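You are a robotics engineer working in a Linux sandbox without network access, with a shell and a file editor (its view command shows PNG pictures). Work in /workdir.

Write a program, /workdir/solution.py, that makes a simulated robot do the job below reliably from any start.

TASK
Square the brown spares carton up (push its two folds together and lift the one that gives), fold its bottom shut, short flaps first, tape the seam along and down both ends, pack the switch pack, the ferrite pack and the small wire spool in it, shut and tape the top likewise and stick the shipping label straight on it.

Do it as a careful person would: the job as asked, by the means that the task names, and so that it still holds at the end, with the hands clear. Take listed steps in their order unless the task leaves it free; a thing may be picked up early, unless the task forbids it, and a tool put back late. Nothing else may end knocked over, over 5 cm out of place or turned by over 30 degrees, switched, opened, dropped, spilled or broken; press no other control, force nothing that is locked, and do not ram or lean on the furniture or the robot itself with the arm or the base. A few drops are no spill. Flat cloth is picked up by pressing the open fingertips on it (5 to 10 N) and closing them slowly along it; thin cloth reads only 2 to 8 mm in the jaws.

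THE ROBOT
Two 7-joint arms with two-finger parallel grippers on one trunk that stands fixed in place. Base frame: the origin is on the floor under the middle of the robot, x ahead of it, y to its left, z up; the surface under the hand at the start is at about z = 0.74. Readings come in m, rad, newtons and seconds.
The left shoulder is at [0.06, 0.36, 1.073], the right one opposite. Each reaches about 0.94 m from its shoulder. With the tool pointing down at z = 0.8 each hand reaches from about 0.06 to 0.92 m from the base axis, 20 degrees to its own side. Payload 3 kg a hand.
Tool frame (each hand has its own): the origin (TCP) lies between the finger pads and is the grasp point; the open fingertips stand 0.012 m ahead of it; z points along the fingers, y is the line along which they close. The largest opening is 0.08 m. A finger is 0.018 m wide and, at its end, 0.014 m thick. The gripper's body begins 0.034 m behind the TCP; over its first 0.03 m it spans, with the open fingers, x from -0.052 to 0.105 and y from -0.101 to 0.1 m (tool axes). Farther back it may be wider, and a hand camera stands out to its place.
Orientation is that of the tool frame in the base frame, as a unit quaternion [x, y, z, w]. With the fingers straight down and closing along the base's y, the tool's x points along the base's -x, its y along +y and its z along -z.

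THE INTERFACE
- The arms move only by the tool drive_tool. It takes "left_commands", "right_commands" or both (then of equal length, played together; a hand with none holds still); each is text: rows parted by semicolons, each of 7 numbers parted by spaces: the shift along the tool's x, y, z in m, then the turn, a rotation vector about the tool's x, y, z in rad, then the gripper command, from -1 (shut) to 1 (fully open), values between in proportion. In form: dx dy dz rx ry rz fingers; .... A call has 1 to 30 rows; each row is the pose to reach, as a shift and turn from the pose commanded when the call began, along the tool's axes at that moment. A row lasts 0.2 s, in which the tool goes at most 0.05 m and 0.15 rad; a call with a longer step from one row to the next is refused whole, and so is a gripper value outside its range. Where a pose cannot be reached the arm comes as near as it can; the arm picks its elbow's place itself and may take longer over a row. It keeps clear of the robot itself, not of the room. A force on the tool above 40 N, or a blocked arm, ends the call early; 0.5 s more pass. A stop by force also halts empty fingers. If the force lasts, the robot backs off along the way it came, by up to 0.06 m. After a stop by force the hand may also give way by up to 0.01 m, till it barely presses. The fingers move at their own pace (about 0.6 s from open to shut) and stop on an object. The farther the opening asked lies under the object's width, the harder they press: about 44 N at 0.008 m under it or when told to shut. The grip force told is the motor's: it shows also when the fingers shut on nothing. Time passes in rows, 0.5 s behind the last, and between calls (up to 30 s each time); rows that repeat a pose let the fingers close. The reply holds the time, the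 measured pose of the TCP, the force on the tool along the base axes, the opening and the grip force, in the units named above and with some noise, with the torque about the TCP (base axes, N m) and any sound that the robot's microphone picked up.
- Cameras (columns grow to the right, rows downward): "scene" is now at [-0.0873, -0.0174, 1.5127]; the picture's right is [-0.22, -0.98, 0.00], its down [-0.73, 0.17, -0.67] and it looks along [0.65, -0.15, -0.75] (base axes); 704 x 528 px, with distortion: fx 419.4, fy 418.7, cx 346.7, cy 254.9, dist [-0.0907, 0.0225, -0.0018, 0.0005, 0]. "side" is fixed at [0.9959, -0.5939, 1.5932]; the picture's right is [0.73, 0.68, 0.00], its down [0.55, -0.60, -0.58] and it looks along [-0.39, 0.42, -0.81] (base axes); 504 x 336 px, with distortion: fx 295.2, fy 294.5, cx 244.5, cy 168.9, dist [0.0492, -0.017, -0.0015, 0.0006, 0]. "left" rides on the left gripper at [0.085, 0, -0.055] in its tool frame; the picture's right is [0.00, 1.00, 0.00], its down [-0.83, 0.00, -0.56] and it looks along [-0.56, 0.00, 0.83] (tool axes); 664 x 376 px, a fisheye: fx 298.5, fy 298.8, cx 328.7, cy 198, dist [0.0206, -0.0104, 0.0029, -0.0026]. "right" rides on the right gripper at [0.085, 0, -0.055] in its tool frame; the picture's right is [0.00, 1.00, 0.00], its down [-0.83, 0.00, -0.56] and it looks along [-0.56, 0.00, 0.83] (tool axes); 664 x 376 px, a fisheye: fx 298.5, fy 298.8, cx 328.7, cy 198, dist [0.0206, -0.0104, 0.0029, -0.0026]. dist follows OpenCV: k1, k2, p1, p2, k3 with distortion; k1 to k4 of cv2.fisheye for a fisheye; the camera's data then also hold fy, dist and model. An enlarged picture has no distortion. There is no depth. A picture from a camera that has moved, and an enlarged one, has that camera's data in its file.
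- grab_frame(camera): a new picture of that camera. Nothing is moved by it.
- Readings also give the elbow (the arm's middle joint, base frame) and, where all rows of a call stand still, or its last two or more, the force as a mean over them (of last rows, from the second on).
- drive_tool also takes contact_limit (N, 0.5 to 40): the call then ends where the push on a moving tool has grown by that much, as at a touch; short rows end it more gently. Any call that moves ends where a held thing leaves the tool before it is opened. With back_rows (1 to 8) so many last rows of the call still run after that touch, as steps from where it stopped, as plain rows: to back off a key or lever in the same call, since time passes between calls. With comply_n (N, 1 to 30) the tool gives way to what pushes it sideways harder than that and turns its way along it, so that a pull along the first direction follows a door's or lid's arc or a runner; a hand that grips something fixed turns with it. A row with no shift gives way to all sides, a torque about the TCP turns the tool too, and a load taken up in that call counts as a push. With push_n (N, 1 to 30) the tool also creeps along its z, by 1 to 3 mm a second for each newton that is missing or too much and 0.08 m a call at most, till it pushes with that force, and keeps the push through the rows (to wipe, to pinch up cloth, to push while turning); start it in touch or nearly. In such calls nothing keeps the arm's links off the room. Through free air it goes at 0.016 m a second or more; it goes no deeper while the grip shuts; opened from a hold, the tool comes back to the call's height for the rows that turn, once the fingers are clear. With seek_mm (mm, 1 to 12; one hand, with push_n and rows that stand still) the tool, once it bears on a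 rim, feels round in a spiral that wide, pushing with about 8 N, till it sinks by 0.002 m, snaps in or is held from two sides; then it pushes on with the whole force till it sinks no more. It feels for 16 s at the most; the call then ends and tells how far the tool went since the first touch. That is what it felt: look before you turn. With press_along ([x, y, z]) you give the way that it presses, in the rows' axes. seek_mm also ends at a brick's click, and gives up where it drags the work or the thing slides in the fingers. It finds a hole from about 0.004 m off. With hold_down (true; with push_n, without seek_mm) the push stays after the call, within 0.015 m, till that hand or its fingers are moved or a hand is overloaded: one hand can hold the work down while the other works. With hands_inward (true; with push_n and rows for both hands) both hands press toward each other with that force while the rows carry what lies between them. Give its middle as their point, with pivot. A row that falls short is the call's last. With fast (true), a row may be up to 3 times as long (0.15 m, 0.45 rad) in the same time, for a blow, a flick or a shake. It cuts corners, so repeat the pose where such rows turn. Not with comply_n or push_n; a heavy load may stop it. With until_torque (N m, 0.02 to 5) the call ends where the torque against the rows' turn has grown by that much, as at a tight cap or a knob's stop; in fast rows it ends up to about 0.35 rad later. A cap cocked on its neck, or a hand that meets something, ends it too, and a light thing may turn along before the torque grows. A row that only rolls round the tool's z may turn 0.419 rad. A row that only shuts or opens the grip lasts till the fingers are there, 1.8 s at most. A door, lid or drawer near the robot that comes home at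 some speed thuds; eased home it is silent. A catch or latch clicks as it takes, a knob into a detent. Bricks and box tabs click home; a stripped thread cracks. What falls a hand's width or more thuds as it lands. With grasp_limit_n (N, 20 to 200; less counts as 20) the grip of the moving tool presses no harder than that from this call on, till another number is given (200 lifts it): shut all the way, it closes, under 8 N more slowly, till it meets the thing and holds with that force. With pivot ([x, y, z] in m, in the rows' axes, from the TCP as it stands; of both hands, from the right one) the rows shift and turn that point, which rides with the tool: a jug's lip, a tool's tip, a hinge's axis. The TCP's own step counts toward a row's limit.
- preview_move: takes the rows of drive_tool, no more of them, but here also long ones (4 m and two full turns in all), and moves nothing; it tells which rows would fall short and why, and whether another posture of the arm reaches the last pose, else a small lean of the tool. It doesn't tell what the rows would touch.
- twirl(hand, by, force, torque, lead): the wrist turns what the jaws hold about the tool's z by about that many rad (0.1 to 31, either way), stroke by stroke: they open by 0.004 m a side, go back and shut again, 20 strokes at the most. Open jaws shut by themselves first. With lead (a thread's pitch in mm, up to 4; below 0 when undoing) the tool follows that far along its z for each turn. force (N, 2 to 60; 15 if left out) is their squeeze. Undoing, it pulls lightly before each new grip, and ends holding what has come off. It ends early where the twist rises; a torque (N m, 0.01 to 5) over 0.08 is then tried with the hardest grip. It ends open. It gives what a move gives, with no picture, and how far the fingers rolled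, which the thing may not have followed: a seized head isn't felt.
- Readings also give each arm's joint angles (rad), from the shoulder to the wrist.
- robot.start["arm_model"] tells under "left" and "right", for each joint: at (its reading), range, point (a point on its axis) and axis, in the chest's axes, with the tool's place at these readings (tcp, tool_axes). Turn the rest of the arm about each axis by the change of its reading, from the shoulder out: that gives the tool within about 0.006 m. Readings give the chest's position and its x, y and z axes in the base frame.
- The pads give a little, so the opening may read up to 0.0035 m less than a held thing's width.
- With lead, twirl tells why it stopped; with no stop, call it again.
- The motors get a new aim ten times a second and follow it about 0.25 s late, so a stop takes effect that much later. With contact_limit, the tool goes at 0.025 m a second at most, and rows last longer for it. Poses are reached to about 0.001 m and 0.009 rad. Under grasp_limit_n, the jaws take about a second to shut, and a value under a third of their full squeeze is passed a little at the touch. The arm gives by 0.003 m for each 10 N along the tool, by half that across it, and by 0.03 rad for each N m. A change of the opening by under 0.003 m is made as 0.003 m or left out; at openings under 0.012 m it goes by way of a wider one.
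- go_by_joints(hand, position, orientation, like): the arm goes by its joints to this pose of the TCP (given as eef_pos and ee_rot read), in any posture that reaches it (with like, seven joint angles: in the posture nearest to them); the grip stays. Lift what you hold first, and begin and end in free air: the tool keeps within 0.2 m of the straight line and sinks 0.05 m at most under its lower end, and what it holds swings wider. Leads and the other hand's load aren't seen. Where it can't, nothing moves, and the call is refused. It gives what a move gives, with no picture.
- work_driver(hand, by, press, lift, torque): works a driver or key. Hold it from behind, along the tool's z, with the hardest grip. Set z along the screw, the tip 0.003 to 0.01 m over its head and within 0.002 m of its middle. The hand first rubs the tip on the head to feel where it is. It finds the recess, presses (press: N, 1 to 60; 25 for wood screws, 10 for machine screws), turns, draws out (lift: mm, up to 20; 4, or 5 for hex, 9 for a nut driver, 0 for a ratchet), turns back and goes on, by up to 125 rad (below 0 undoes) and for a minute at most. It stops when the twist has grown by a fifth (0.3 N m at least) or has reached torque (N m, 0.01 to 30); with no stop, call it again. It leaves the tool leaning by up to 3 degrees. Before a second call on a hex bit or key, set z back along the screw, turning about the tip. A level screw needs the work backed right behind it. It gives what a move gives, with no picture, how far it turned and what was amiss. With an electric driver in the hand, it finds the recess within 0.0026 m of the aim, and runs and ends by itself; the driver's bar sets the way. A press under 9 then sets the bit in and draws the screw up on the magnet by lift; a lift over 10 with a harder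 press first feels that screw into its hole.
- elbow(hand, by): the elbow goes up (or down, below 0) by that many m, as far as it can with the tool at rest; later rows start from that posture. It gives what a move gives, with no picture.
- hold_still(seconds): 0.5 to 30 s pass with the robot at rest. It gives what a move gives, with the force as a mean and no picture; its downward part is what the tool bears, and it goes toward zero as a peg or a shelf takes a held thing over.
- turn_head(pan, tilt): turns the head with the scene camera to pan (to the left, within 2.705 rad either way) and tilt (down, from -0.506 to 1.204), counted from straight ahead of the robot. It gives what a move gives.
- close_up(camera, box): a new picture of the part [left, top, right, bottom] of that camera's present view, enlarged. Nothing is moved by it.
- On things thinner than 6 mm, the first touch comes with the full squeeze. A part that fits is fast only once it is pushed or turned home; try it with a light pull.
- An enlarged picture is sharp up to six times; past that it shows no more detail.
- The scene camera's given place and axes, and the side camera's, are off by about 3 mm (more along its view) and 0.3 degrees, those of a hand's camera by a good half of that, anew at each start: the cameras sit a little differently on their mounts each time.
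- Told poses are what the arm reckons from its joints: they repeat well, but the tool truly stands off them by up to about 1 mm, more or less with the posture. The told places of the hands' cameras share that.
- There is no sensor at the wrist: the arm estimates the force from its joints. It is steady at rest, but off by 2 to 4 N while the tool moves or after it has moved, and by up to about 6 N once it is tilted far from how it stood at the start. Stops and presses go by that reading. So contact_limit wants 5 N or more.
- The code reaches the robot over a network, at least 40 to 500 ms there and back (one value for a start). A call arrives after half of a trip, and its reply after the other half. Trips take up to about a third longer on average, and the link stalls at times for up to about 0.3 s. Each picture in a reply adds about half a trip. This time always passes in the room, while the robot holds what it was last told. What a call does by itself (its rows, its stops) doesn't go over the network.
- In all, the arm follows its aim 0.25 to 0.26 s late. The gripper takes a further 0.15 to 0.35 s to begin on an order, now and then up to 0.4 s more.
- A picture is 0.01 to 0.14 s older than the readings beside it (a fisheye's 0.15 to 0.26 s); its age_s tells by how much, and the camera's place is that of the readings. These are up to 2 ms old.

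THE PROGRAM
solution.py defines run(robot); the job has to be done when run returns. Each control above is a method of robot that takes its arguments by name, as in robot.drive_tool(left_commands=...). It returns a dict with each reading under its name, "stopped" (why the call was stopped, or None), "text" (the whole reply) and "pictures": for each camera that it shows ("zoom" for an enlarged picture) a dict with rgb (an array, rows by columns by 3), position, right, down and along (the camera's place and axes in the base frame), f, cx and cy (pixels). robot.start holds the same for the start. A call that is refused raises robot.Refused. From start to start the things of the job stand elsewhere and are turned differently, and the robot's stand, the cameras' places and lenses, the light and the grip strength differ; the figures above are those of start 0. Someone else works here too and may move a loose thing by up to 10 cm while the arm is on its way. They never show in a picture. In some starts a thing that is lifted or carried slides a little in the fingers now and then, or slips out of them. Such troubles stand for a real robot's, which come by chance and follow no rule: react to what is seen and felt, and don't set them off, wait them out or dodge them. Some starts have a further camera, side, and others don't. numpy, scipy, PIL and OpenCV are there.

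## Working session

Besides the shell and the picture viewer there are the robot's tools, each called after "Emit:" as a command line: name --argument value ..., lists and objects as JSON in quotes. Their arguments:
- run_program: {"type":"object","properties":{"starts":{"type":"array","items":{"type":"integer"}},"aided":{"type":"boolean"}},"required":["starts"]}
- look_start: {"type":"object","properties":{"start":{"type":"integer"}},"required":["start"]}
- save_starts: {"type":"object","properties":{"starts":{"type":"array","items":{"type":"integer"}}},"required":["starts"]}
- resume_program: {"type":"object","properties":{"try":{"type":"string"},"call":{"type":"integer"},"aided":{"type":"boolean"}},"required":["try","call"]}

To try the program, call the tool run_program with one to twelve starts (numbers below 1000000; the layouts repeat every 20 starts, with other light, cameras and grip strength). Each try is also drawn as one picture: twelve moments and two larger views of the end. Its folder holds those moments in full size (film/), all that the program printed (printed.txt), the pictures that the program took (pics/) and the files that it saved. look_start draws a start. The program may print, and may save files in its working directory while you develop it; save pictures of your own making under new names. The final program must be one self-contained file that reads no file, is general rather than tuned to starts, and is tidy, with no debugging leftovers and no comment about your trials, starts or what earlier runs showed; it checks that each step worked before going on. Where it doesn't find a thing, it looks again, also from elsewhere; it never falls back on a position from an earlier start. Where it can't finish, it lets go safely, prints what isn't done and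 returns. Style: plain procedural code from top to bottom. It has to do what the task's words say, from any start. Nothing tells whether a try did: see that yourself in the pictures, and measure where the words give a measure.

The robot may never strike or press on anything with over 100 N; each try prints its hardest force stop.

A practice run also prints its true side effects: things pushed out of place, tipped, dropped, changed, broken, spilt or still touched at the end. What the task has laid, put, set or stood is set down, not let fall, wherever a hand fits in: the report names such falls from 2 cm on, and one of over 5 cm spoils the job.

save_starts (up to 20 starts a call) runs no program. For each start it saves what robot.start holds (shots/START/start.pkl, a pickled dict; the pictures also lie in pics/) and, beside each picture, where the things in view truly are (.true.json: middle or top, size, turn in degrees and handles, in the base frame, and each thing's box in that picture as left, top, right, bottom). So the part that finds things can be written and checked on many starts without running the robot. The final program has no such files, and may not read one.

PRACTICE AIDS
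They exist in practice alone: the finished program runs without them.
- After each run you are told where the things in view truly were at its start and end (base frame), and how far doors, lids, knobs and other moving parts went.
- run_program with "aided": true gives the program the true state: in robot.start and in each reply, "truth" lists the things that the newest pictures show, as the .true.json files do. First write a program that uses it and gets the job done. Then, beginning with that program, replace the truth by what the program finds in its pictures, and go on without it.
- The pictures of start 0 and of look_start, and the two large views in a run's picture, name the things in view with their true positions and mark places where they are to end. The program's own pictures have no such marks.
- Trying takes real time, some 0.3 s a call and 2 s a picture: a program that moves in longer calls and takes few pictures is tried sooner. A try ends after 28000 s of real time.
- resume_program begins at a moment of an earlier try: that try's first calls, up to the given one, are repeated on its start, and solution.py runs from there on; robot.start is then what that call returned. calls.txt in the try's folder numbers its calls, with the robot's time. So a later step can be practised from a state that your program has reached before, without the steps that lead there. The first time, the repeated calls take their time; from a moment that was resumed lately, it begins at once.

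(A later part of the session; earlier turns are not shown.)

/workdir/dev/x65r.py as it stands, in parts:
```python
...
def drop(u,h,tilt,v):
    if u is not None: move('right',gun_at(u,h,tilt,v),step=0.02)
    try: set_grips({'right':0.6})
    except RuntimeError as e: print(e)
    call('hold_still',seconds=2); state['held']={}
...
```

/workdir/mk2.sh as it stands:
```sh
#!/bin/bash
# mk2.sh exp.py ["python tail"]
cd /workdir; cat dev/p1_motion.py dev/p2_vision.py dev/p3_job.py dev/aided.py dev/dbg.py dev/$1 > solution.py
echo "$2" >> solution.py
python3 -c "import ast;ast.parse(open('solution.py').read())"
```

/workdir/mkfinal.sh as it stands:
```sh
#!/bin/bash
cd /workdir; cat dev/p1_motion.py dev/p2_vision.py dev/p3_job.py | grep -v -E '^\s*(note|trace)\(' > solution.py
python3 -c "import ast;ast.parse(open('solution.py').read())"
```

```bash
cd /workdir; grep -v 'plan?' runs/107_start218/log.txt | cut -c1-150
```

```text
   >>#134 ['heard: thud']
== let_go  #135 t=284
  see#148 standing/0 lrs q0.95 (0.532 -0.266) 16 88 88 87 48 49 ERR 0.1 -1.6 -0.3 -0.3 -0.2 -1.0 0.4 1.3 [s0:0.80]
== recover_gun  #148 t=307
  see#153 tape gun/0 s q0.40 (1.005 -0.317) -151 0  [t3:0.46 t0:0.25]
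  see#155 tape gun/3 s q0.50 (1.014 -0.188) -178 6  [t0:0.36 t1:0.35]
  see#159 tape gun/0 sr q0.22 (1.000 -0.310) -149 0  [t0:0.15 t0:0.14]
  see#165 tape gun/2 sr q0.33 (0.979 -0.201) -130 -4  [t3:0.26 t3:0.25]
  see#170 tape gun/3 r q0.40 (0.908 -0.283) -142 4 ERR 1.7 -0.5 -9.9 4.1 [t2:0.35 t3:0.29]
  see#175 tape gun/0 r q0.21 (0.993 -0.292) -129 0 ERR 79.0 -4.5 2.8 0.0 [t2:0.26 t0:0.15]
  find:678 < recover_gun:1265 < run:1798
#179 TROUBLE the tape gun was not found t=412 L [0.3999 0.5999 1.15  ] [-0.8  0.4  1.5] w0.0800 R [ 0.4    -0.6006  1.1504] [2.3 1.1 0.8] w0.0800 GUN 
== let_go  #179 t=412
  see#192 standing/0 lrs q0.95 (0.531 -0.266) 16 88 88 87 48 49 ERR -0.1 -1.5 -0.2 -0.3 -0.2 -1.1 0.9 1.4 [s0:0.94]
== recover_gun  #192 t=432
  see#197 tape gun/3 s q0.50 (1.020 -0.189) -178 6  [t0:0.40 t1:0.41]
  see#199 tape gun/3 s q0.50 (1.020 -0.189) -178 6  [t0:0.36 t1:0.45]
  see#203 tape gun/0 sr q0.27 (0.749 -0.798) -73 0  [t0:0.23 t3:0.29]
  see#209 tape gun/2 sr q0.30 (0.980 -0.200) -130 -3  [t3:0.27 t3:0.24]
  see#214 tape gun/2 r q0.34 (1.006 -0.212) -133 4 ERR 97.7 68.9 -1.4 4.1 [t2:0.34 t3:0.30]
  see#219 tape gun/0 r q0.17 (0.984 -0.299) -126 0 ERR 69.8 -11.2 5.8 0.0 [t2:0.25 t2:0.25]
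  find:678 < recover_gun:1265 < run:1798
#223 TROUBLE the tape gun was not found t=528 L [0.4001 0.6    1.15  ] [1.4 1.5 0.7] w0.0800 R [ 0.3998 -0.6     1.1504] [1.7 0.8 0.5] w0.0800 GUN Non
== let_go  #223 t=528
  see#236 standing/0 lrs q0.95 (0.531 -0.266) 16 88 88 87 48 48 ERR -0.1 -1.3 -0.2 -0.2 -0.3 -1.2 0.7 1.1 [s0:0.94]
== recover_gun  #236 t=548
  see#241 tape gun/3 s q0.51 (1.020 -0.189) -178 6  [t0:0.40 t1:0.39]
  see#243 tape gun/3 s q0.50 (1.020 -0.189) -178 6  [t0:0.38 t1:0.38]
  see#247 tape gun/0 sr q0.22 (1.003 -0.310) -149 0  [t0:0.17 t0:0.11]
  see#253 tape gun/2 sr q0.32 (0.979 -0.201) -130 -4  [t0:0.18 t3:0.27]
  see#258 tape gun/2 r q0.34 (1.006 -0.211) -133 5 ERR 98.3 69.5 -1.3 4.5 [t2:0.31 t3:0.29]
  see#263 tape gun/0 r q0.15 (0.981 -0.301) -126 0 ERR 66.6 -13.7 5.6 0.0 [t2:0.23 t2:0.22]
  find:678 < recover_gun:1265 < run:1798
#267 TROUBLE the tape gun was not found t=647 L [0.3999 0.6    1.1501] [2.1 1.4 1.5] w0.0800 R [ 0.3997 -0.5999  1.1501] [ 2.4  1.9 -0.6] w0.0800 GUN 
== let_go  #267 t=647
  see#280 standing/0 lrs q0.95 (0.532 -0.266) 16 88 88 83 48 48 ERR 0.1 -1.4 -0.2 -0.2 -0.0 -5.6 0.7 1.0 [s0:0.95]
== recover_gun  #280 t=668
  see#285 tape gun/3 s q0.53 (1.013 -0.188) -178 6  [t0:0.39 t1:0.37]
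  see#287 tape gun/3 s q0.50 (1.013 -0.188) -178 6  [t3:0.47 t0:0.37]
  see#291 tape gun/3 sr q0.33 (0.908 -0.271) -169 7  [t0:0.22 t0:0.21]
  see#297 tape gun/2 sr q0.32 (0.979 -0.201) -130 -4  [t3:0.31 t3:0.24]
  see#302 tape gun/3 r q0.43 (0.908 -0.283) -141 7 ERR 1.1 -1.0 -8.9 6.7 [t2:0.34 t3:0.26]
  see#307 tape gun/2 r q0.28 (0.995 -0.246) -133 4 ERR 86.9 34.5 -1.5 3.5 [t2:0.25 t0:0.14]
  find:678 < recover_gun:1265 < run:1798
#311 TROUBLE the tape gun was not found t=770 L [0.4008 0.5992 1.1499] [1.9 1.1 1.8] w0.0800 R [ 0.3996 -0.6     1.1503] [ 2.2  0.  -1.2] w0.0800 GUN 
== let_go  #311 t=770
#321 gun end t=786 L [0.4    0.5992 1.1501] [1.5 0.6 0.3] w0.0800 R [ 0.4002 -0.5987  1.1503] [ 2.1 -0.4  1.3] w0.0800 GUN None
```

```bash
cd /workdir; ./mk2.sh x65r.py "RESUME=('098_start218',132); DROP=(END+0.05,-0.02,-3,-0.03)"; sed -i "s/    if u is not None: move('right',gun_at(u,h,tilt,v),step=0.02)/    move('right',gun_at(u,h,tilt,v),gun_at(u,-0.09,tilt,v),step=0.02)/" solution.py
```

```text
(no output)
```

Emit:
resume_program --try "098_start218" --call 132 --aided true

```text
start 218: the program ran to its end; ended at 640 s after 148 calls; force stops 0; side effects: none; picture: runs/108_start218/film.png
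truly, at the start (base frame, m): brown spares carton middle [0.586, -0.245, 0.742], turned -105.0 degrees; switch pack middle [0.503, 0.005, 0.757], turned 58.0 degrees; brown spares carton inside top [0.548, -0.234, 0.818], turned -105.0 degrees; ferrite pack middle [0.626, 0.011, 0.756], turned 49.0 degrees; small wire spool middle [0.578, 0.107, 0.756], turned 95.0 degrees; shipping label middle [0.742, 0.1, 0.815], turned -90.0 degrees; brown spares carton back wall middle [0.548, -0.389, 0.751], turned to 178.0 degrees (shut 90.0, open 0.0); brown spares carton back bottom flap middle [0.467, -0.368, 0.751], turned to 0.0 degrees (shut 90.0, open 0.0); brown spares carton left wall middle [0.595, -0.211, 0.748], turned to 2.0 degrees (shut 90.0, open 0.0); brown spares carton back top flap middle [0.629, -0.411, 0.751], turned to 0.0 degrees (shut 90.0, open 0.0); brown spares carton front bottom flap middle [0.505, -0.223, 0.742], turned to 0.0 degrees (shut 90.0, open 0.0); brown spares carton front top flap middle [0.667, -0.266, 0.742], turned to 0.0 degrees (shut 90.0, open 0.0); label feeder middle [0.775, 0.1, 0.777], turned -90.0 degrees; brown spares carton left bottom flap middle [0.518, -0.19, 0.748], turned to 0.0 degrees (shut 90.0, open 0.0); brown spares carton left top flap middle [0.672, -0.231, 0.748], turned to 0.0 degrees (shut 90.0, open 0.0)
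truly, at the end (base frame, m): brown spares carton middle [0.494, -0.338, 0.861], turned 5.0 degrees; switch pack middle [0.503, 0.005, 0.757], turned 58.0 degrees; brown spares carton inside top [0.488, -0.262, 0.901], turned 5.0 degrees; ferrite pack middle [0.626, 0.011, 0.756], turned 49.0 degrees; small wire spool middle [0.578, 0.107, 0.756], turned 95.0 degrees; shipping label middle [0.742, 0.1, 0.815], turned -90.0 degrees; brown spares carton front bottom flap middle [0.492, -0.31, 0.933], turned to 47.3 degrees (shut 90.0, open 0.0); brown spares carton left bottom flap middle [0.417, -0.269, 0.904], turned to 88.4 degrees (shut 90.0, open 0.0); brown spares carton left wall middle [0.379, -0.27, 0.861], turned to 87.9 degrees (shut 90.0, open 0.0)
truly, parts that move: brown spares carton back wall turns from 90 (shut) to 0 (open) degrees: 178 at the start, 92.1 to 178 on the way, 92.1 at the end; brown spares carton back bottom flap turns from 90 (shut) to 0 (open) degrees: 0 at the start, 0 to 90.3 on the way, 47.1 at the end; brown spares carton left wall turns from 90 (shut) to 0 (open) degrees: 2 at the start, 2 to 87.9 on the way, 87.9 at the end; brown spares carton back top flap turns from 90 (shut) to 0 (open) degrees: 0 at the start, 0 to 0.9 on the way, 0.9 at the end; brown spares carton front bottom flap turns from 90 (shut) to 0 (open) degrees: 0 at the start, 0 to 90.3 on the way, 47.3 at the end; brown spares carton front top flap turns from 90 (shut) to 0 (open) degrees: 0 at the start, 0 to 2.3 on the way, 0 at the end; brown spares carton left bottom flap turns from 90 (shut) to 0 (open) degrees: 0 at the start, 0 to 90 on the way, 88.4 at the end; brown spares carton left top flap turns from 90 (shut) to 0 (open) degrees: 0 at the start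, -1.3 to 0 on the way, -1.3 at the end
TROUBLE a move ended early (stopped in row 6 (right hand): the held thing left the tool; the commanded pose is #200
TROUBLE a move ended early (stopped in row 23 (right hand): the held thing left the tool; the commanded pose i #234
RECOVERED 3
```

```bash
cd /workdir; grep -v 'plan?' runs/108_start218/log.txt | cut -c1-150 | head -60
```

```text
== let_go  #135 t=284
  see#148 standing/0 lrs q0.86 (0.496 -0.262) 6 88 88 87 48 48 ERR -0.3 -1.6 -0.1 0.1 -0.2 -1.0 0.8 0.2 [s0:0.68]
== recover_gun  #148 t=308
  see#153 tape gun/0 s q0.73 (0.742 -0.168) -135 0  [t0:0.72 t0:0.72]
  see#155 tape gun/0 s q0.70 (0.741 -0.168) -135 0  [t0:0.46 t3:0.52]
== draw_clear tape gun #155 t=325
#164 drawn t=361 L [0.4    0.6    1.1501] [0.7 1.1 0.6] w0.0800 R [ 0.7346 -0.4354  0.8095] [2.2 3.  6.5] w0.0163 ([0.494, -0.338, 0.861], 5.0, 90) bb
  see#168 tape gun/0 s q0.67 (0.734 -0.418) -137 0  [t0:0.66 t2:0.38]
  see#170 tape gun/0 s q0.66 (0.734 -0.418) -137 0  [t0:0.65 t2:0.38]
  see#174 tape gun/0 sr q0.64 (0.734 -0.414) -137 0  [t0:0.63 t0:0.62]
== draw_clear tape gun #174 t=388
#182 drawn t=420 L [0.4001 0.6    1.1501] [0.6 0.9 1.1] w0.0800 R [ 0.7164 -0.4566  0.8124] [2.6 3.8 6.8] w0.0158 ([0.494, -0.338, 0.861], 5.0, 90) bb
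  see#186 tape gun/0 s q0.72 (0.720 -0.459) -135 0  [t0:0.72 t1:0.44]
  see#188 tape gun/0 s q0.71 (0.725 -0.461) -135 0  [t0:0.69 t1:0.43]
== carry_gun_home  #188 t=436
  plan take_gun 1.41 {'r': array([ 1.55,  1.16, -2.22,  2.22,  0.75,  1.76,  1.45])}
  see#192 tape gun/0 r q0.91 (0.719 -0.455) -137 0 ERR 1.9 -3.7 0.7 0.0 [t1:0.44 t2:0.20]
  see#194 tape gun/0 r q0.85 (0.718 -0.456) -137 0 ERR 0.8 -4.3 0.7 0.0 [t3:0.47 t1:0.44]
== put_gun_back  #199 t=470
   >>#200 ['heard: thud', 'stopped in row 6 (right hand): the held thing left the tool; the commanded pose is now the measured one']
  put_gun_back:1179 < carry_gun_home:1211 < recover_gun:1271 < run:1798
#201 TROUBLE a move ended early (stopped in row 6 (right hand): the held thing left the tool; the commanded pose is now the measured one) t=472 L [0.4
== let_go  #201 t=472
  see#214 standing/0 lrs q0.95 (0.490 -0.263) 4 88 88 84 48 48 ERR -0.4 -2.0 -0.7 0.0 -0.3 -4.0 0.7 0.3 [s0:0.94]
== recover_gun  #214 t=496
  see#219 tape gun/1 s q0.79 (0.719 -0.751) 15 4  [t1:0.64 t2:0.47]
  see#221 tape gun/1 s q0.77 (0.717 -0.750) 15 4  [t1:0.66 t2:0.49]
== turn_gun_over  #221 t=513
  see#225 tape gun/1 r q0.77 (0.716 -0.747) 16 3 ERR -1.8 -2.3 -1.2 3.0 [t3:0.46 t0:0.37]
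  see#227 tape gun/1 r q0.74 (0.716 -0.748) 16 0 ERR -2.3 -3.4 -1.3 0.5 [t3:0.62 t2:0.38]
#233 gun hangs t=541 L [0.4012 0.5991 1.1496] [0.7 0.9 1.5] w0.0800 R [ 0.5457 -0.7672  1.1059] [ 0.9 -0.5 -6.5] w0.0221 GUN ([0.575, -0.776, 0.966], 
   >>#234 ['stopped in row 23 (right hand): the held thing left the tool; the commanded pose is now the measured one']
  turn_gun_over:1234 < recover_gun:1273 < run:1798
#235 TROUBLE a move ended early (stopped in row 23 (right hand): the held thing left the tool; the commanded pose is now the measured one) t=547 L [0.
== let_go  #235 t=547
  see#248 standing/0 lrs q0.93 (0.490 -0.263) 4 88 88 83 48 48 ERR 0.4 -1.7 -0.7 0.0 -0.3 -5.2 1.0 0.5 [s0:0.92]
== recover_gun  #248 t=572
  see#253 tape gun/0 s q0.83 (0.624 -0.642) -116 0 ERR -10.6 3.6 -0.2 0.0 [t0:0.82 t0:0.81]
== carry_gun_home  #253 t=581
  plan take_gun 0.41 {'r': array([-0.16, -0.5 ,  0.04,  2.31, -0.06,  1.36,  1.91])}
  see#257 tape gun/0 r q0.88 (0.636 -0.648) -116 0 ERR 1.3 -2.5 -0.4 0.0 [t1:0.43 t2:0.42]
  see#259 tape gun/0 r q0.88 (0.636 -0.649) -116 0 ERR 1.2 -4.1 -0.0 0.0 [t1:0.41 t2:0.13]
== put_gun_back  #264 t=612
  see#270 tape gun/0 r q0.94 (0.711 -0.633) 6 0 ERR 1.8 1.5 0.5 0.0 [t1:0.47 t3:0.38]
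== let_go  #270 t=622
#280 gun end t=640 L [0.4    0.5995 1.1496] [0.2 0.9 0.5] w0.0800 R [ 0.4006 -0.5992  1.1503] [ 0.6 -0.7 -0.8] w0.0600 GUN None
```

```bash
cd /workdir && ./mkfinal.sh && wc -l solution.py && grep -nE 'note\(|trace\(|D\[' solution.py | head; mkdir -p dev/old/v109 && cp solution.py dev/p1_motion.py dev/p2_vision.py dev/p3_job.py dev/old/v109/ && diff dev/old/v097/solution.py solution.py; python3 -m pyflakes solution.py 2>/dev/null | head
```

```text
1611 solution.py
658,665c658,669
<     """Looks for a thing from the head, then with the hands out of the way, then also from a hand before and beside it."""
<     x, y = choices[0][1][:2]
<     hand = 'left' if y > -0.15 else 'right'
<     before, beside = (vec(0.42, y, 1.15), lean(-X)), (vec(np.clip(x, 0.4, 0.6), y + 0.08 * SIDE[hand], 1.1), lean(SIDE[hand] * Y))
<     for view, least in ((None, 0.8), (None, 0.7), (before, 0.6), (beside, 0.55)):
<         if view:
<             bring({hand: [view]}, {hand: 1})
<         cameras = ['scene', hand] if view else ['scene']
---
>     """Looks for a thing from the head, also with the hands away, then from a hand before, beside and over it."""
>     place = middle = choices[0][1][:2]
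>     for view, least in (('head', 0.8), ('head', 0.7), ('before', 0.6), ('beside', 0.55), ('over', 0.6), ('behind', 0.6)):
>         x, y = {'over': place, 'behind': on_box(0.16, 0, 0)[:2]}.get(view, middle)
>         hand = 'left' if y > -0.15 else 'right'
>         if view == 'before':
>             bring({hand: [(vec(0.42, y, 1.15), lean(-X))]}, {hand: 1})
>         elif view == 'beside':
>             bring({hand: [(vec(np.clip(x, 0.4, 0.6), y + 0.08 * SIDE[hand], 1.1), lean(SIDE[hand] * Y))]}, {hand: 1})
>         elif view != 'head':
>             bring({hand: [lookout(hand, *(vec(x, y, 1.08) - box['foot']) @ box['axes'])]}, {hand: 1})
>         cameras = ['scene'] * (view in ('head', 'before', 'beside')) + [hand] * (view != 'head')
669a674
>         place = values[:2]
671c676
<         face(vec(x, y, TABLE))
---
>         face(vec(*middle, TABLE))
848c853
<         return {hand: [pose, shifted(pose, by), back(pose, 0.1)]}
---
>         return {hand: [back(pose, 0.16), pose, shifted(pose, by)]}
853c858
<     slide(hand, way(*easiest(way, [choice for choice in counts if counts[choice] == min(counts.values())]))[hand][0], -0.6, by)
---
>     slide(hand, way(*easiest(way, [choice for choice in counts if counts[choice] == min(counts.values())]))[hand][1], -0.6, by)
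1227c1232
<         return across * ((box['foot'] - roll) @ across - 0.2)
---
>         return on_box(min(0.22, (roll - box['foot']) @ box['axes'][:, 0]), -0.2, 0) - roll
```

Emit:
run_program --starts '[222,223,224,225,228,229,231,232,234,237,238,239]' --aided false

```text
start 222: the program ran to its end; ended at 876 s after 382 calls; force stops 0; side effects: none; picture: runs/109_start222/film.png
truly, at the start (base frame, m): brown spares carton middle [0.657, -0.102, 0.742], turned -90.0 degrees; switch pack middle [0.578, 0.098, 0.757], turned -85.0 degrees; brown spares carton inside top [0.618, -0.102, 0.818], turned -90.0 degrees; ferrite pack middle [0.686, 0.108, 0.756], turned 153.0 degrees; small wire spool middle [0.577, 0.198, 0.756], turned 100.0 degrees; shipping label middle [0.791, 0.179, 0.815], turned -90.0 degrees; brown spares carton back wall middle [0.657, -0.252, 0.751], turned to 178.0 degrees (shut 90.0, open 0.0); brown spares carton back bottom flap middle [0.573, -0.252, 0.751], turned to 0.0 degrees (shut 90.0, open 0.0); brown spares carton back top flap middle [0.741, -0.252, 0.751], turned to 0.0 degrees (shut 90.0, open 0.0); brown spares carton front bottom flap middle [0.573, -0.102, 0.742], turned to 0.0 degrees (shut 90.0, open 0.0); brown spares carton left wall middle [0.657, -0.067, 0.748], turned to 2.0 degrees (shut 90.0, open 0.0); brown spares carton left bottom flap middle [0.577, -0.067, 0.748], turned to 0.0 degrees (shut 90.0, open 0.0); brown spares carton front top flap middle [0.741, -0.102, 0.742], turned to 0.0 degrees (shut 90.0, open 0.0); brown spares carton left top flap middle [0.737, -0.067, 0.748], turned to 0.0 degrees (shut 90.0, open 0.0); label feeder middle [0.824, 0.18, 0.777], turned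 -90.0 degrees; red tape gun middle [0.731, -0.531, 0.769], turned 6.0 degrees
truly, at the end (base frame, m): brown spares carton middle [0.626, -0.251, 0.787], turned -172.0 degrees; switch pack middle [0.663, -0.168, 0.764], turned -172.0 degrees; brown spares carton inside top [0.615, -0.175, 0.748], turned -172.0 degrees; ferrite pack middle [0.565, -0.189, 0.763], turned -173.0 degrees; small wire spool middle [0.664, -0.169, 0.797], turned -12.0 degrees; shipping label middle [0.605, -0.139, 0.835], turned -82.0 degrees
truly, parts that move: brown spares carton back wall turns from 90 (shut) to 0 (open) degrees: 178 at the start, 45 to 178 on the way, 91.7 at the end; brown spares carton back bottom flap turns from 90 (shut) to 0 (open) degrees: 0 at the start, -102.5 to 90.3 on the way, 90 at the end; brown spares carton back top flap turns from 90 (shut) to 0 (open) degrees: 0 at the start, -103.9 to 90.3 on the way, 90.2 at the end; brown spares carton front bottom flap turns from 90 (shut) to 0 (open) degrees: 0 at the start, -103.9 to 90.3 on the way, 90 at the end; brown spares carton left wall turns from 90 (shut) to 0 (open) degrees: 2 at the start, 2 to 135 on the way, 88.3 at the end; brown spares carton left bottom flap turns from 90 (shut) to 0 (open) degrees: 0 at the start, 0 to 90 on the way, 89.7 at the end; brown spares carton front top flap turns from 90 (shut) to 0 (open) degrees: 0 at the start, -105.1 to 90.3 on the way, 90.2 at the end; brown spares carton left top flap turns from 90 (shut) to 0 (open) degrees: 0 at the start, -2.1 to 93.3 on the way, 89.9 at the end

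start 223: the program ran to its end; ended at 945 s after 433 calls; force stops 1, the hardest at 40 N; side effects: none; picture: runs/109_start223/film.png
truly, at the start (base frame, m): brown spares carton middle [0.474, -0.203, 0.742], turned -86.0 degrees; switch pack middle [0.352, -0.005, 0.757], turned -147.0 degrees; brown spares carton inside top [0.434, -0.206, 0.818], turned -86.0 degrees; ferrite pack middle [0.478, 0.002, 0.756], turned 39.0 degrees; small wire spool middle [0.45, 0.143, 0.756], turned 59.0 degrees; shipping label middle [0.589, 0.163, 0.815], turned -83.0 degrees; label feeder middle [0.622, 0.166, 0.777], turned -83.0 degrees; brown spares carton back top flap middle [0.569, -0.347, 0.751], turned to 0.0 degrees (shut 90.0, open 0.0); brown spares carton back wall middle [0.485, -0.353, 0.751], turned to 178.0 degrees (shut 90.0, open 0.0); brown spares carton right wall middle [0.488, -0.388, 0.744], turned to 2.0 degrees (shut 90.0, open 0.0); brown spares carton front top flap middle [0.558, -0.197, 0.742], turned to 0.0 degrees (shut 90.0, open 0.0); carton leaflet middle [0.833, -0.184, 0.873], turned -90.0 degrees; brown spares carton left top flap middle [0.551, -0.163, 0.748], turned to 0.0 degrees (shut 90.0, open 0.0); brown spares carton left wall middle [0.471, -0.168, 0.748], turned to 2.0 degrees (shut 90.0, open 0.0); brown spares carton back bottom flap middle [0.401, -0.359, 0.751], turned to 0.0 degrees (shut 90.0, open 0.0); brown spares carton right bottom flap middle [0.408, -0.394, 0.744], turned to -0.0 degrees (shut 90.0, open 0.0)
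truly, at the end (base frame, m): brown spares carton middle [0.534, -0.338, 0.787], turned -155.0 degrees; switch pack middle [0.545, -0.25, 0.764], turned 25.0 degrees; brown spares carton inside top [0.501, -0.269, 0.748], turned -155.0 degrees; ferrite pack middle [0.453, -0.293, 0.763], turned 25.0 degrees; small wire spool middle [0.547, -0.251, 0.797], turned 144.0 degrees; shipping label middle [0.485, -0.237, 0.835], turned -64.0 degrees; red tape gun middle [0.485, -0.592, 0.769], turned -14.0 degrees; brown spares carton right top flap middle [0.431, -0.3, 0.829], turned to 89.8 degrees (shut 90.0, open 0.0); brown spares carton front top flap middle [0.517, -0.304, 0.833], turned to 90.1 degrees (shut 90.0, open 0.0)
truly, parts that move: brown spares carton back top flap turns from 90 (shut) to 0 (open) degrees: 0 at the start, -105.1 to 90.3 on the way, 90.2 at the end; brown spares carton back wall turns from 90 (shut) to 0 (open) degrees: 178 at the start, 45 to 178 on the way, 92.4 at the end; brown spares carton right wall turns from 90 (shut) to 0 (open) degrees: 2 at the start, 2 to 135 on the way, 87.6 at the end; brown spares carton front top flap turns from 90 (shut) to 0 (open) degrees: 0 at the start, -105.6 to 90.3 on the way, 90.1 at the end; brown spares carton left top flap turns from 90 (shut) to 0 (open) degrees: 0 at the start, -2 to 91.1 on the way, 89.8 at the end; brown spares carton left wall turns from 90 (shut) to 0 (open) degrees: 2 at the start, 2 to 135 on the way, 87.6 at the end; brown spares carton back bottom flap turns from 90 (shut) to 0 (open) degrees: 0 at the start, -102.5 to 90.3 on the way, 90 at the end; brown spares carton right bottom flap turns from 90 (shut) to 0 (open) degrees: -0 at the start, -0 to 90 on the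 way, 89.7 at the end
Trouble: the left hand has met something.

start 224: the program ran to its end; ended at 932 s after 442 calls; force stops 0; side effects: none; picture: runs/109_start224/film.png
truly, at the start (base frame, m): brown spares carton middle [0.625, -0.135, 0.742], turned -91.0 degrees; switch pack middle [0.498, 0.115, 0.757], turned -157.0 degrees; brown spares carton inside top [0.585, -0.134, 0.818], turned -91.0 degrees; ferrite pack middle [0.624, 0.152, 0.756], turned -144.0 degrees; small wire spool middle [0.54, 0.255, 0.756], turned 81.0 degrees; shipping label middle [0.733, 0.263, 0.815], turned -88.0 degrees; brown spares carton left bottom flap middle [0.545, -0.099, 0.748], turned to 0.0 degrees (shut 90.0, open 0.0); brown spares carton front bottom flap middle [0.541, -0.134, 0.742], turned to 0.0 degrees (shut 90.0, open 0.0); brown spares carton left wall middle [0.625, -0.1, 0.748], turned to 2.0 degrees (shut 90.0, open 0.0); brown spares carton back bottom flap middle [0.538, -0.284, 0.751], turned to 0.0 degrees (shut 90.0, open 0.0); brown spares carton back wall middle [0.622, -0.285, 0.751], turned to 178.0 degrees (shut 90.0, open 0.0); brown spares carton left top flap middle [0.705, -0.101, 0.748], turned to 0.0 degrees (shut 90.0, open 0.0); brown spares carton front top flap middle [0.708, -0.136, 0.742], turned to 0.0 degrees (shut 90.0, open 0.0); brown spares carton right bottom flap middle [0.542, -0.319, 0.744], turned to -0.0 degrees (shut 90.0, open 0.0); brown spares carton right wall middle [0.622, -0.32, 0.744], turned to 2.0 degrees (shut 90.0, open 0.0); brown spares carton back top flap middle [0.706, -0.286, 0.751], turned to 0.0 degrees (shut 90.0, open 0.0)
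truly, at the end (base frame, m): brown spares carton middle [0.585, -0.269, 0.787], turned -166.0 degrees; switch pack middle [0.615, -0.186, 0.764], turned 14.0 degrees; brown spares carton inside top [0.566, -0.195, 0.748], turned -166.0 degrees; ferrite pack middle [0.518, -0.211, 0.763], turned -164.0 degrees; small wire spool middle [0.613, -0.186, 0.797], turned -145.0 degrees; shipping label middle [0.564, -0.155, 0.835], turned -75.0 degrees
truly, parts that move: brown spares carton left bottom flap turns from 90 (shut) to 0 (open) degrees: 0 at the start, 0 to 90 on the way, 89.7 at the end; brown spares carton front bottom flap turns from 90 (shut) to 0 (open) degrees: 0 at the start, -102.9 to 90.3 on the way, 90 at the end; brown spares carton left wall turns from 90 (shut) to 0 (open) degrees: 2 at the start, 2 to 135 on the way, 88.5 at the end; brown spares carton back bottom flap turns from 90 (shut) to 0 (open) degrees: 0 at the start, -103.6 to 90.3 on the way, 90 at the end; brown spares carton back wall turns from 90 (shut) to 0 (open) degrees: 178 at the start, 45 to 178 on the way, 91.5 at the end; brown spares carton left top flap turns from 90 (shut) to 0 (open) degrees: 0 at the start, -1.8 to 91.1 on the way, 89.9 at the end; brown spares carton front top flap turns from 90 (shut) to 0 (open) degrees: 0 at the start, -105.4 to 90.3 on the way, 90.2 at the end; brown spares carton right bottom flap turns from 90 (shut) to 0 (open) degrees: -0 at the start, -0 to 90 on the way, 89.7 at the end
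Trouble: a move ended early (stopped in row 11 (right hand): the held thing left the tool; the commanded pose is now the measured one).

start 225: the program ran to its end; ended at 780 s after 380 calls; force stops 0; side effects: none; picture: runs/109_start225/film.png
truly, at the start (base frame, m): brown spares carton middle [0.666, -0.215, 0.742], turned -94.0 degrees; switch pack middle [0.565, -0.005, 0.757], turned 84.0 degrees; brown spares carton inside top [0.627, -0.213, 0.818], turned -94.0 degrees; ferrite pack middle [0.702, 0.052, 0.756], turned 38.0 degrees; small wire spool middle [0.622, 0.174, 0.756], turned 89.0 degrees; shipping label middle [0.745, 0.19, 0.815], turned -91.0 degrees; brown spares carton front bottom flap middle [0.582, -0.21, 0.742], turned to 0.0 degrees (shut 90.0, open 0.0); brown spares carton left bottom flap middle [0.589, -0.175, 0.748], turned to 0.0 degrees (shut 90.0, open 0.0); brown spares carton back bottom flap middle [0.573, -0.36, 0.751], turned to 0.0 degrees (shut 90.0, open 0.0); brown spares carton left wall middle [0.668, -0.18, 0.748], turned to 2.0 degrees (shut 90.0, open 0.0); brown spares carton right bottom flap middle [0.575, -0.395, 0.744], turned to -0.0 degrees (shut 90.0, open 0.0); brown spares carton back wall middle [0.657, -0.365, 0.751], turned to 178.0 degrees (shut 90.0, open 0.0); label feeder middle [0.778, 0.19, 0.777], turned -91.0 degrees; brown spares carton left top flap middle [0.748, -0.185, 0.748], turned to 0.0 degrees (shut 90.0, open 0.0); brown spares carton front top flap middle [0.75, -0.221, 0.742], turned to 0.0 degrees (shut 90.0, open 0.0); brown spares carton back top flap middle [0.74, -0.37, 0.751], turned to 0.0 degrees (shut 90.0, open 0.0)
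truly, at the end (base frame, m): brown spares carton middle [0.631, -0.35, 0.787], turned -175.0 degrees; switch pack middle [0.676, -0.269, 0.764], turned 6.0 degrees; brown spares carton inside top [0.625, -0.274, 0.748], turned -175.0 degrees; ferrite pack middle [0.57, -0.279, 0.763], turned -174.0 degrees; small wire spool middle [0.676, -0.267, 0.797], turned -25.0 degrees; shipping label middle [0.62, -0.24, 0.835], turned -84.0 degrees
truly, parts that move: brown spares carton front bottom flap turns from 90 (shut) to 0 (open) degrees: 0 at the start, -104.1 to 90.3 on the way, 90 at the end; brown spares carton left bottom flap turns from 90 (shut) to 0 (open) degrees: 0 at the start, 0 to 90 on the way, 89.7 at the end; brown spares carton back bottom flap turns from 90 (shut) to 0 (open) degrees: 0 at the start, -102.1 to 90.3 on the way, 90 at the end; brown spares carton left wall turns from 90 (shut) to 0 (open) degrees: 2 at the start, 2 to 135 on the way, 88.2 at the end; brown spares carton right bottom flap turns from 90 (shut) to 0 (open) degrees: -0 at the start, -0 to 90 on the way, 89.7 at the end; brown spares carton back wall turns from 90 (shut) to 0 (open) degrees: 178 at the start, 45 to 178 on the way, 91.8 at the end; brown spares carton left top flap turns from 90 (shut) to 0 (open) degrees: 0 at the start, -2 to 93.1 on the way, 89.9 at the end; brown spares carton front top flap turns from 90 (shut) to 0 (open) degrees: 0 at the start, -105 to 90.3 on the way, 90.2 at the end

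start 228: the program ran to its end; ended at 985 s after 441 calls; force stops 1, the hardest at 49 N; side effects: none; picture: runs/109_start228/film.png
truly, at the start (base frame, m): brown spares carton middle [0.452, -0.062, 0.742], turned -71.0 degrees; switch pack middle [0.337, 0.142, 0.757], turned -177.0 degrees; brown spares carton inside top [0.415, -0.075, 0.818], turned -71.0 degrees; ferrite pack middle [0.47, 0.241, 0.756], turned -9.0 degrees; small wire spool middle [0.416, 0.338, 0.756], turned 71.0 degrees; shipping label middle [0.593, 0.261, 0.815], turned -102.0 degrees; label feeder middle [0.625, 0.255, 0.777], turned -102.0 degrees; brown spares carton back top flap middle [0.58, -0.177, 0.751], turned to 0.0 degrees (shut 90.0, open 0.0); carton leaflet middle [0.838, -0.017, 0.873], turned -89.0 degrees; brown spares carton back wall middle [0.501, -0.204, 0.751], turned to 178.0 degrees (shut 90.0, open 0.0); brown spares carton right wall middle [0.513, -0.237, 0.744], turned to 2.0 degrees (shut 90.0, open 0.0); brown spares carton front top flap middle [0.531, -0.035, 0.742], turned to 0.0 degrees (shut 90.0, open 0.0); brown spares carton left top flap middle [0.516, -0.003, 0.748], turned to 0.0 degrees (shut 90.0, open 0.0); brown spares carton back bottom flap middle [0.422, -0.231, 0.751], turned to 0.0 degrees (shut 90.0, open 0.0); brown spares carton right bottom flap middle [0.437, -0.263, 0.744], turned to -0.0 degrees (shut 90.0, open 0.0); red tape gun middle [0.48, -0.425, 0.769], turned 17.0 degrees
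truly, at the end (base frame, m): brown spares carton middle [0.527, -0.195, 0.787], turned -149.0 degrees; switch pack middle [0.531, -0.105, 0.764], turned -149.0 degrees; brown spares carton inside top [0.487, -0.129, 0.748], turned -149.0 degrees; ferrite pack middle [0.441, -0.159, 0.763], turned 30.0 degrees; small wire spool middle [0.532, -0.105, 0.797], turned -139.0 degrees; shipping label middle [0.471, -0.097, 0.835], turned -60.0 degrees; red tape gun middle [0.479, -0.421, 0.769], turned 19.0 degrees
truly, parts that move: brown spares carton back top flap turns from 90 (shut) to 0 (open) degrees: 0 at the start, -105.6 to 90.3 on the way, 90.2 at the end; brown spares carton back wall turns from 90 (shut) to 0 (open) degrees: 178 at the start, 45 to 178 on the way, 92.2 at the end; brown spares carton right wall turns from 90 (shut) to 0 (open) degrees: 2 at the start, 2 to 135 on the way, 87.8 at the end; brown spares carton front top flap turns from 90 (shut) to 0 (open) degrees: 0 at the start, -105.3 to 90.3 on the way, 90.1 at the end; brown spares carton left top flap turns from 90 (shut) to 0 (open) degrees: 0 at the start, -2 to 91.1 on the way, 89.8 at the end; brown spares carton back bottom flap turns from 90 (shut) to 0 (open) degrees: 0 at the start, -103.2 to 90.3 on the way, 90 at the end; brown spares carton right bottom flap turns from 90 (shut) to 0 (open) degrees: -0 at the start, -0 to 90 on the way, 89.7 at the end; brown spares carton left wall turns from 90 (shut) to 0 (open) degrees: 2 at the start, 2 to 135 on the way, 87.8 at the end
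Trouble: the left hand has met something.

start 229: the program ran to its end; ended at 749 s after 394 calls; force stops 0; side effects: none; picture: runs/109_start229/film.png
truly, at the start (base frame, m): brown spares carton middle [0.581, -0.181, 0.742], turned -95.0 degrees; switch pack middle [0.463, 0.105, 0.757], turned -64.0 degrees; brown spares carton inside top [0.542, -0.177, 0.818], turned -95.0 degrees; ferrite pack middle [0.576, 0.118, 0.756], turned -87.0 degrees; small wire spool middle [0.498, 0.235, 0.756], turned 98.0 degrees; shipping label middle [0.664, 0.177, 0.815], turned -84.0 degrees; label feeder middle [0.697, 0.181, 0.777], turned -84.0 degrees; brown spares carton left wall middle [0.584, -0.146, 0.748], turned to 2.0 degrees (shut 90.0, open 0.0); brown spares carton left bottom flap middle [0.505, -0.139, 0.748], turned to 0.0 degrees (shut 90.0, open 0.0); brown spares carton left top flap middle [0.664, -0.154, 0.748], turned to 0.0 degrees (shut 90.0, open 0.0); brown spares carton front bottom flap middle [0.497, -0.173, 0.742], turned to 0.0 degrees (shut 90.0, open 0.0); brown spares carton front top flap middle [0.664, -0.189, 0.742], turned to 0.0 degrees (shut 90.0, open 0.0); brown spares carton back wall middle [0.567, -0.33, 0.751], turned to 178.0 degrees (shut 90.0, open 0.0); brown spares carton back bottom flap middle [0.484, -0.322, 0.751], turned to 0.0 degrees (shut 90.0, open 0.0); brown spares carton back top flap middle [0.65, -0.338, 0.751], turned to 0.0 degrees (shut 90.0, open 0.0); brown spares carton right wall middle [0.564, -0.365, 0.744], turned to 2.0 degrees (shut 90.0, open 0.0)
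truly, at the end (base frame, m): brown spares carton middle [0.558, -0.318, 0.787], turned -162.0 degrees; switch pack middle [0.582, -0.23, 0.764], turned 18.0 degrees; brown spares carton inside top [0.534, -0.245, 0.748], turned -162.0 degrees; ferrite pack middle [0.579, 0.119, 0.756], turned -88.0 degrees; small wire spool middle [0.498, 0.235, 0.756], turned 98.0 degrees; shipping label middle [0.664, 0.177, 0.815], turned -84.0 degrees; brown spares carton front top flap middle [0.568, -0.347, 0.855], turned to -54.1 degrees (shut 90.0, open 0.0); brown spares carton right top flap middle [0.426, -0.281, 0.867], turned to 1.3 degrees (shut 90.0, open 0.0); red tape gun middle [0.594, -0.51, 0.769], turned -1.0 degrees
truly, parts that move: brown spares carton left wall turns from 90 (shut) to 0 (open) degrees: 2 at the start, 2 to 135 on the way, 87.9 at the end; brown spares carton left bottom flap turns from 90 (shut) to 0 (open) degrees: 0 at the start, 0 to 90 on the way, 89.8 at the end; brown spares carton left top flap turns from 90 (shut) to 0 (open) degrees: 0 at the start, -1.9 to 0 on the way, -1.2 at the end; brown spares carton front bottom flap turns from 90 (shut) to 0 (open) degrees: 0 at the start, -104 to 90.3 on the way, 90.1 at the end; brown spares carton front top flap turns from 90 (shut) to 0 (open) degrees: 0 at the start, -106.3 to 2.7 on the way, -54.1 at the end; brown spares carton back wall turns from 90 (shut) to 0 (open) degrees: 178 at the start, 45 to 178 on the way, 92.1 at the end; brown spares carton back bottom flap turns from 90 (shut) to 0 (open) degrees: 0 at the start, -102.5 to 90.3 on the way, 90.2 at the end; brown spares carton back top flap turns from 90 (shut) to 0 (open) degrees: 0 at the start, -104.4 to 3.9 on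 the way, -53 at the end
Trouble: a move ended early (stopped in row 17 (right hand): the held thing left the tool; the commanded pose is now the measured one).
Trouble: a move ended early (stopped in row 4 (left hand): the held thing left the tool; the commanded pose is now the measured one).
Trouble: a move ended early (stopped in row 3 (left hand): the held thing left the tool; the commanded pose is now the measured one).
Trouble: the left hand has met something.
Trouble: the left hand has met something.
Trouble: the left hand has met something.
Trouble: the left hand has met something.
Not done: packing the ferrite pack; packing the small wire spool; shutting and taping the top; sticking the label on.

start 231: the program ran to its end; ended at 857 s after 395 calls; force stops 0; side effects: none; picture: runs/109_start231/film.png
truly, at the start (base frame, m): brown spares carton middle [0.528, -0.166, 0.742], turned -94.0 degrees; switch pack middle [0.397, 0.037, 0.757], turned 50.0 degrees; brown spares carton inside top [0.489, -0.164, 0.818], turned -94.0 degrees; ferrite pack middle [0.52, 0.053, 0.756], turned 156.0 degrees; small wire spool middle [0.491, 0.179, 0.756], turned 55.0 degrees; shipping label middle [0.639, 0.168, 0.815], turned -82.0 degrees; brown spares carton front top flap middle [0.612, -0.173, 0.742], turned to 0.0 degrees (shut 90.0, open 0.0); brown spares carton back top flap middle [0.601, -0.322, 0.751], turned to 0.0 degrees (shut 90.0, open 0.0); carton leaflet middle [0.855, -0.23, 0.873], turned -90.0 degrees; brown spares carton left top flap middle [0.611, -0.137, 0.748], turned to 0.0 degrees (shut 90.0, open 0.0); brown spares carton right top flap middle [0.594, -0.357, 0.744], turned to -0.0 degrees (shut 90.0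, open 0.0); brown spares carton back wall middle [0.517, -0.316, 0.751], turned to 178.0 degrees (shut 90.0, open 0.0); brown spares carton left wall middle [0.531, -0.131, 0.748], turned to 2.0 degrees (shut 90.0, open 0.0); brown spares carton right wall middle [0.515, -0.351, 0.744], turned to 2.0 degrees (shut 90.0, open 0.0); label feeder middle [0.671, 0.173, 0.777], turned -82.0 degrees; brown spares carton front bottom flap middle [0.445, -0.16, 0.742], turned to 0.0 degrees (shut 90.0, open 0.0)
truly, at the end (base frame, m): brown spares carton middle [0.563, -0.307, 0.787], turned -159.0 degrees; switch pack middle [0.58, -0.219, 0.764], turned -159.0 degrees; brown spares carton inside top [0.536, -0.236, 0.748], turned -159.0 degrees; ferrite pack middle [0.49, -0.261, 0.763], turned -160.0 degrees; small wire spool middle [0.582, -0.22, 0.797], turned 76.0 degrees; shipping label middle [0.518, -0.203, 0.835], turned -69.0 degrees; red tape gun middle [0.58, -0.608, 0.769], turned -10.0 degrees
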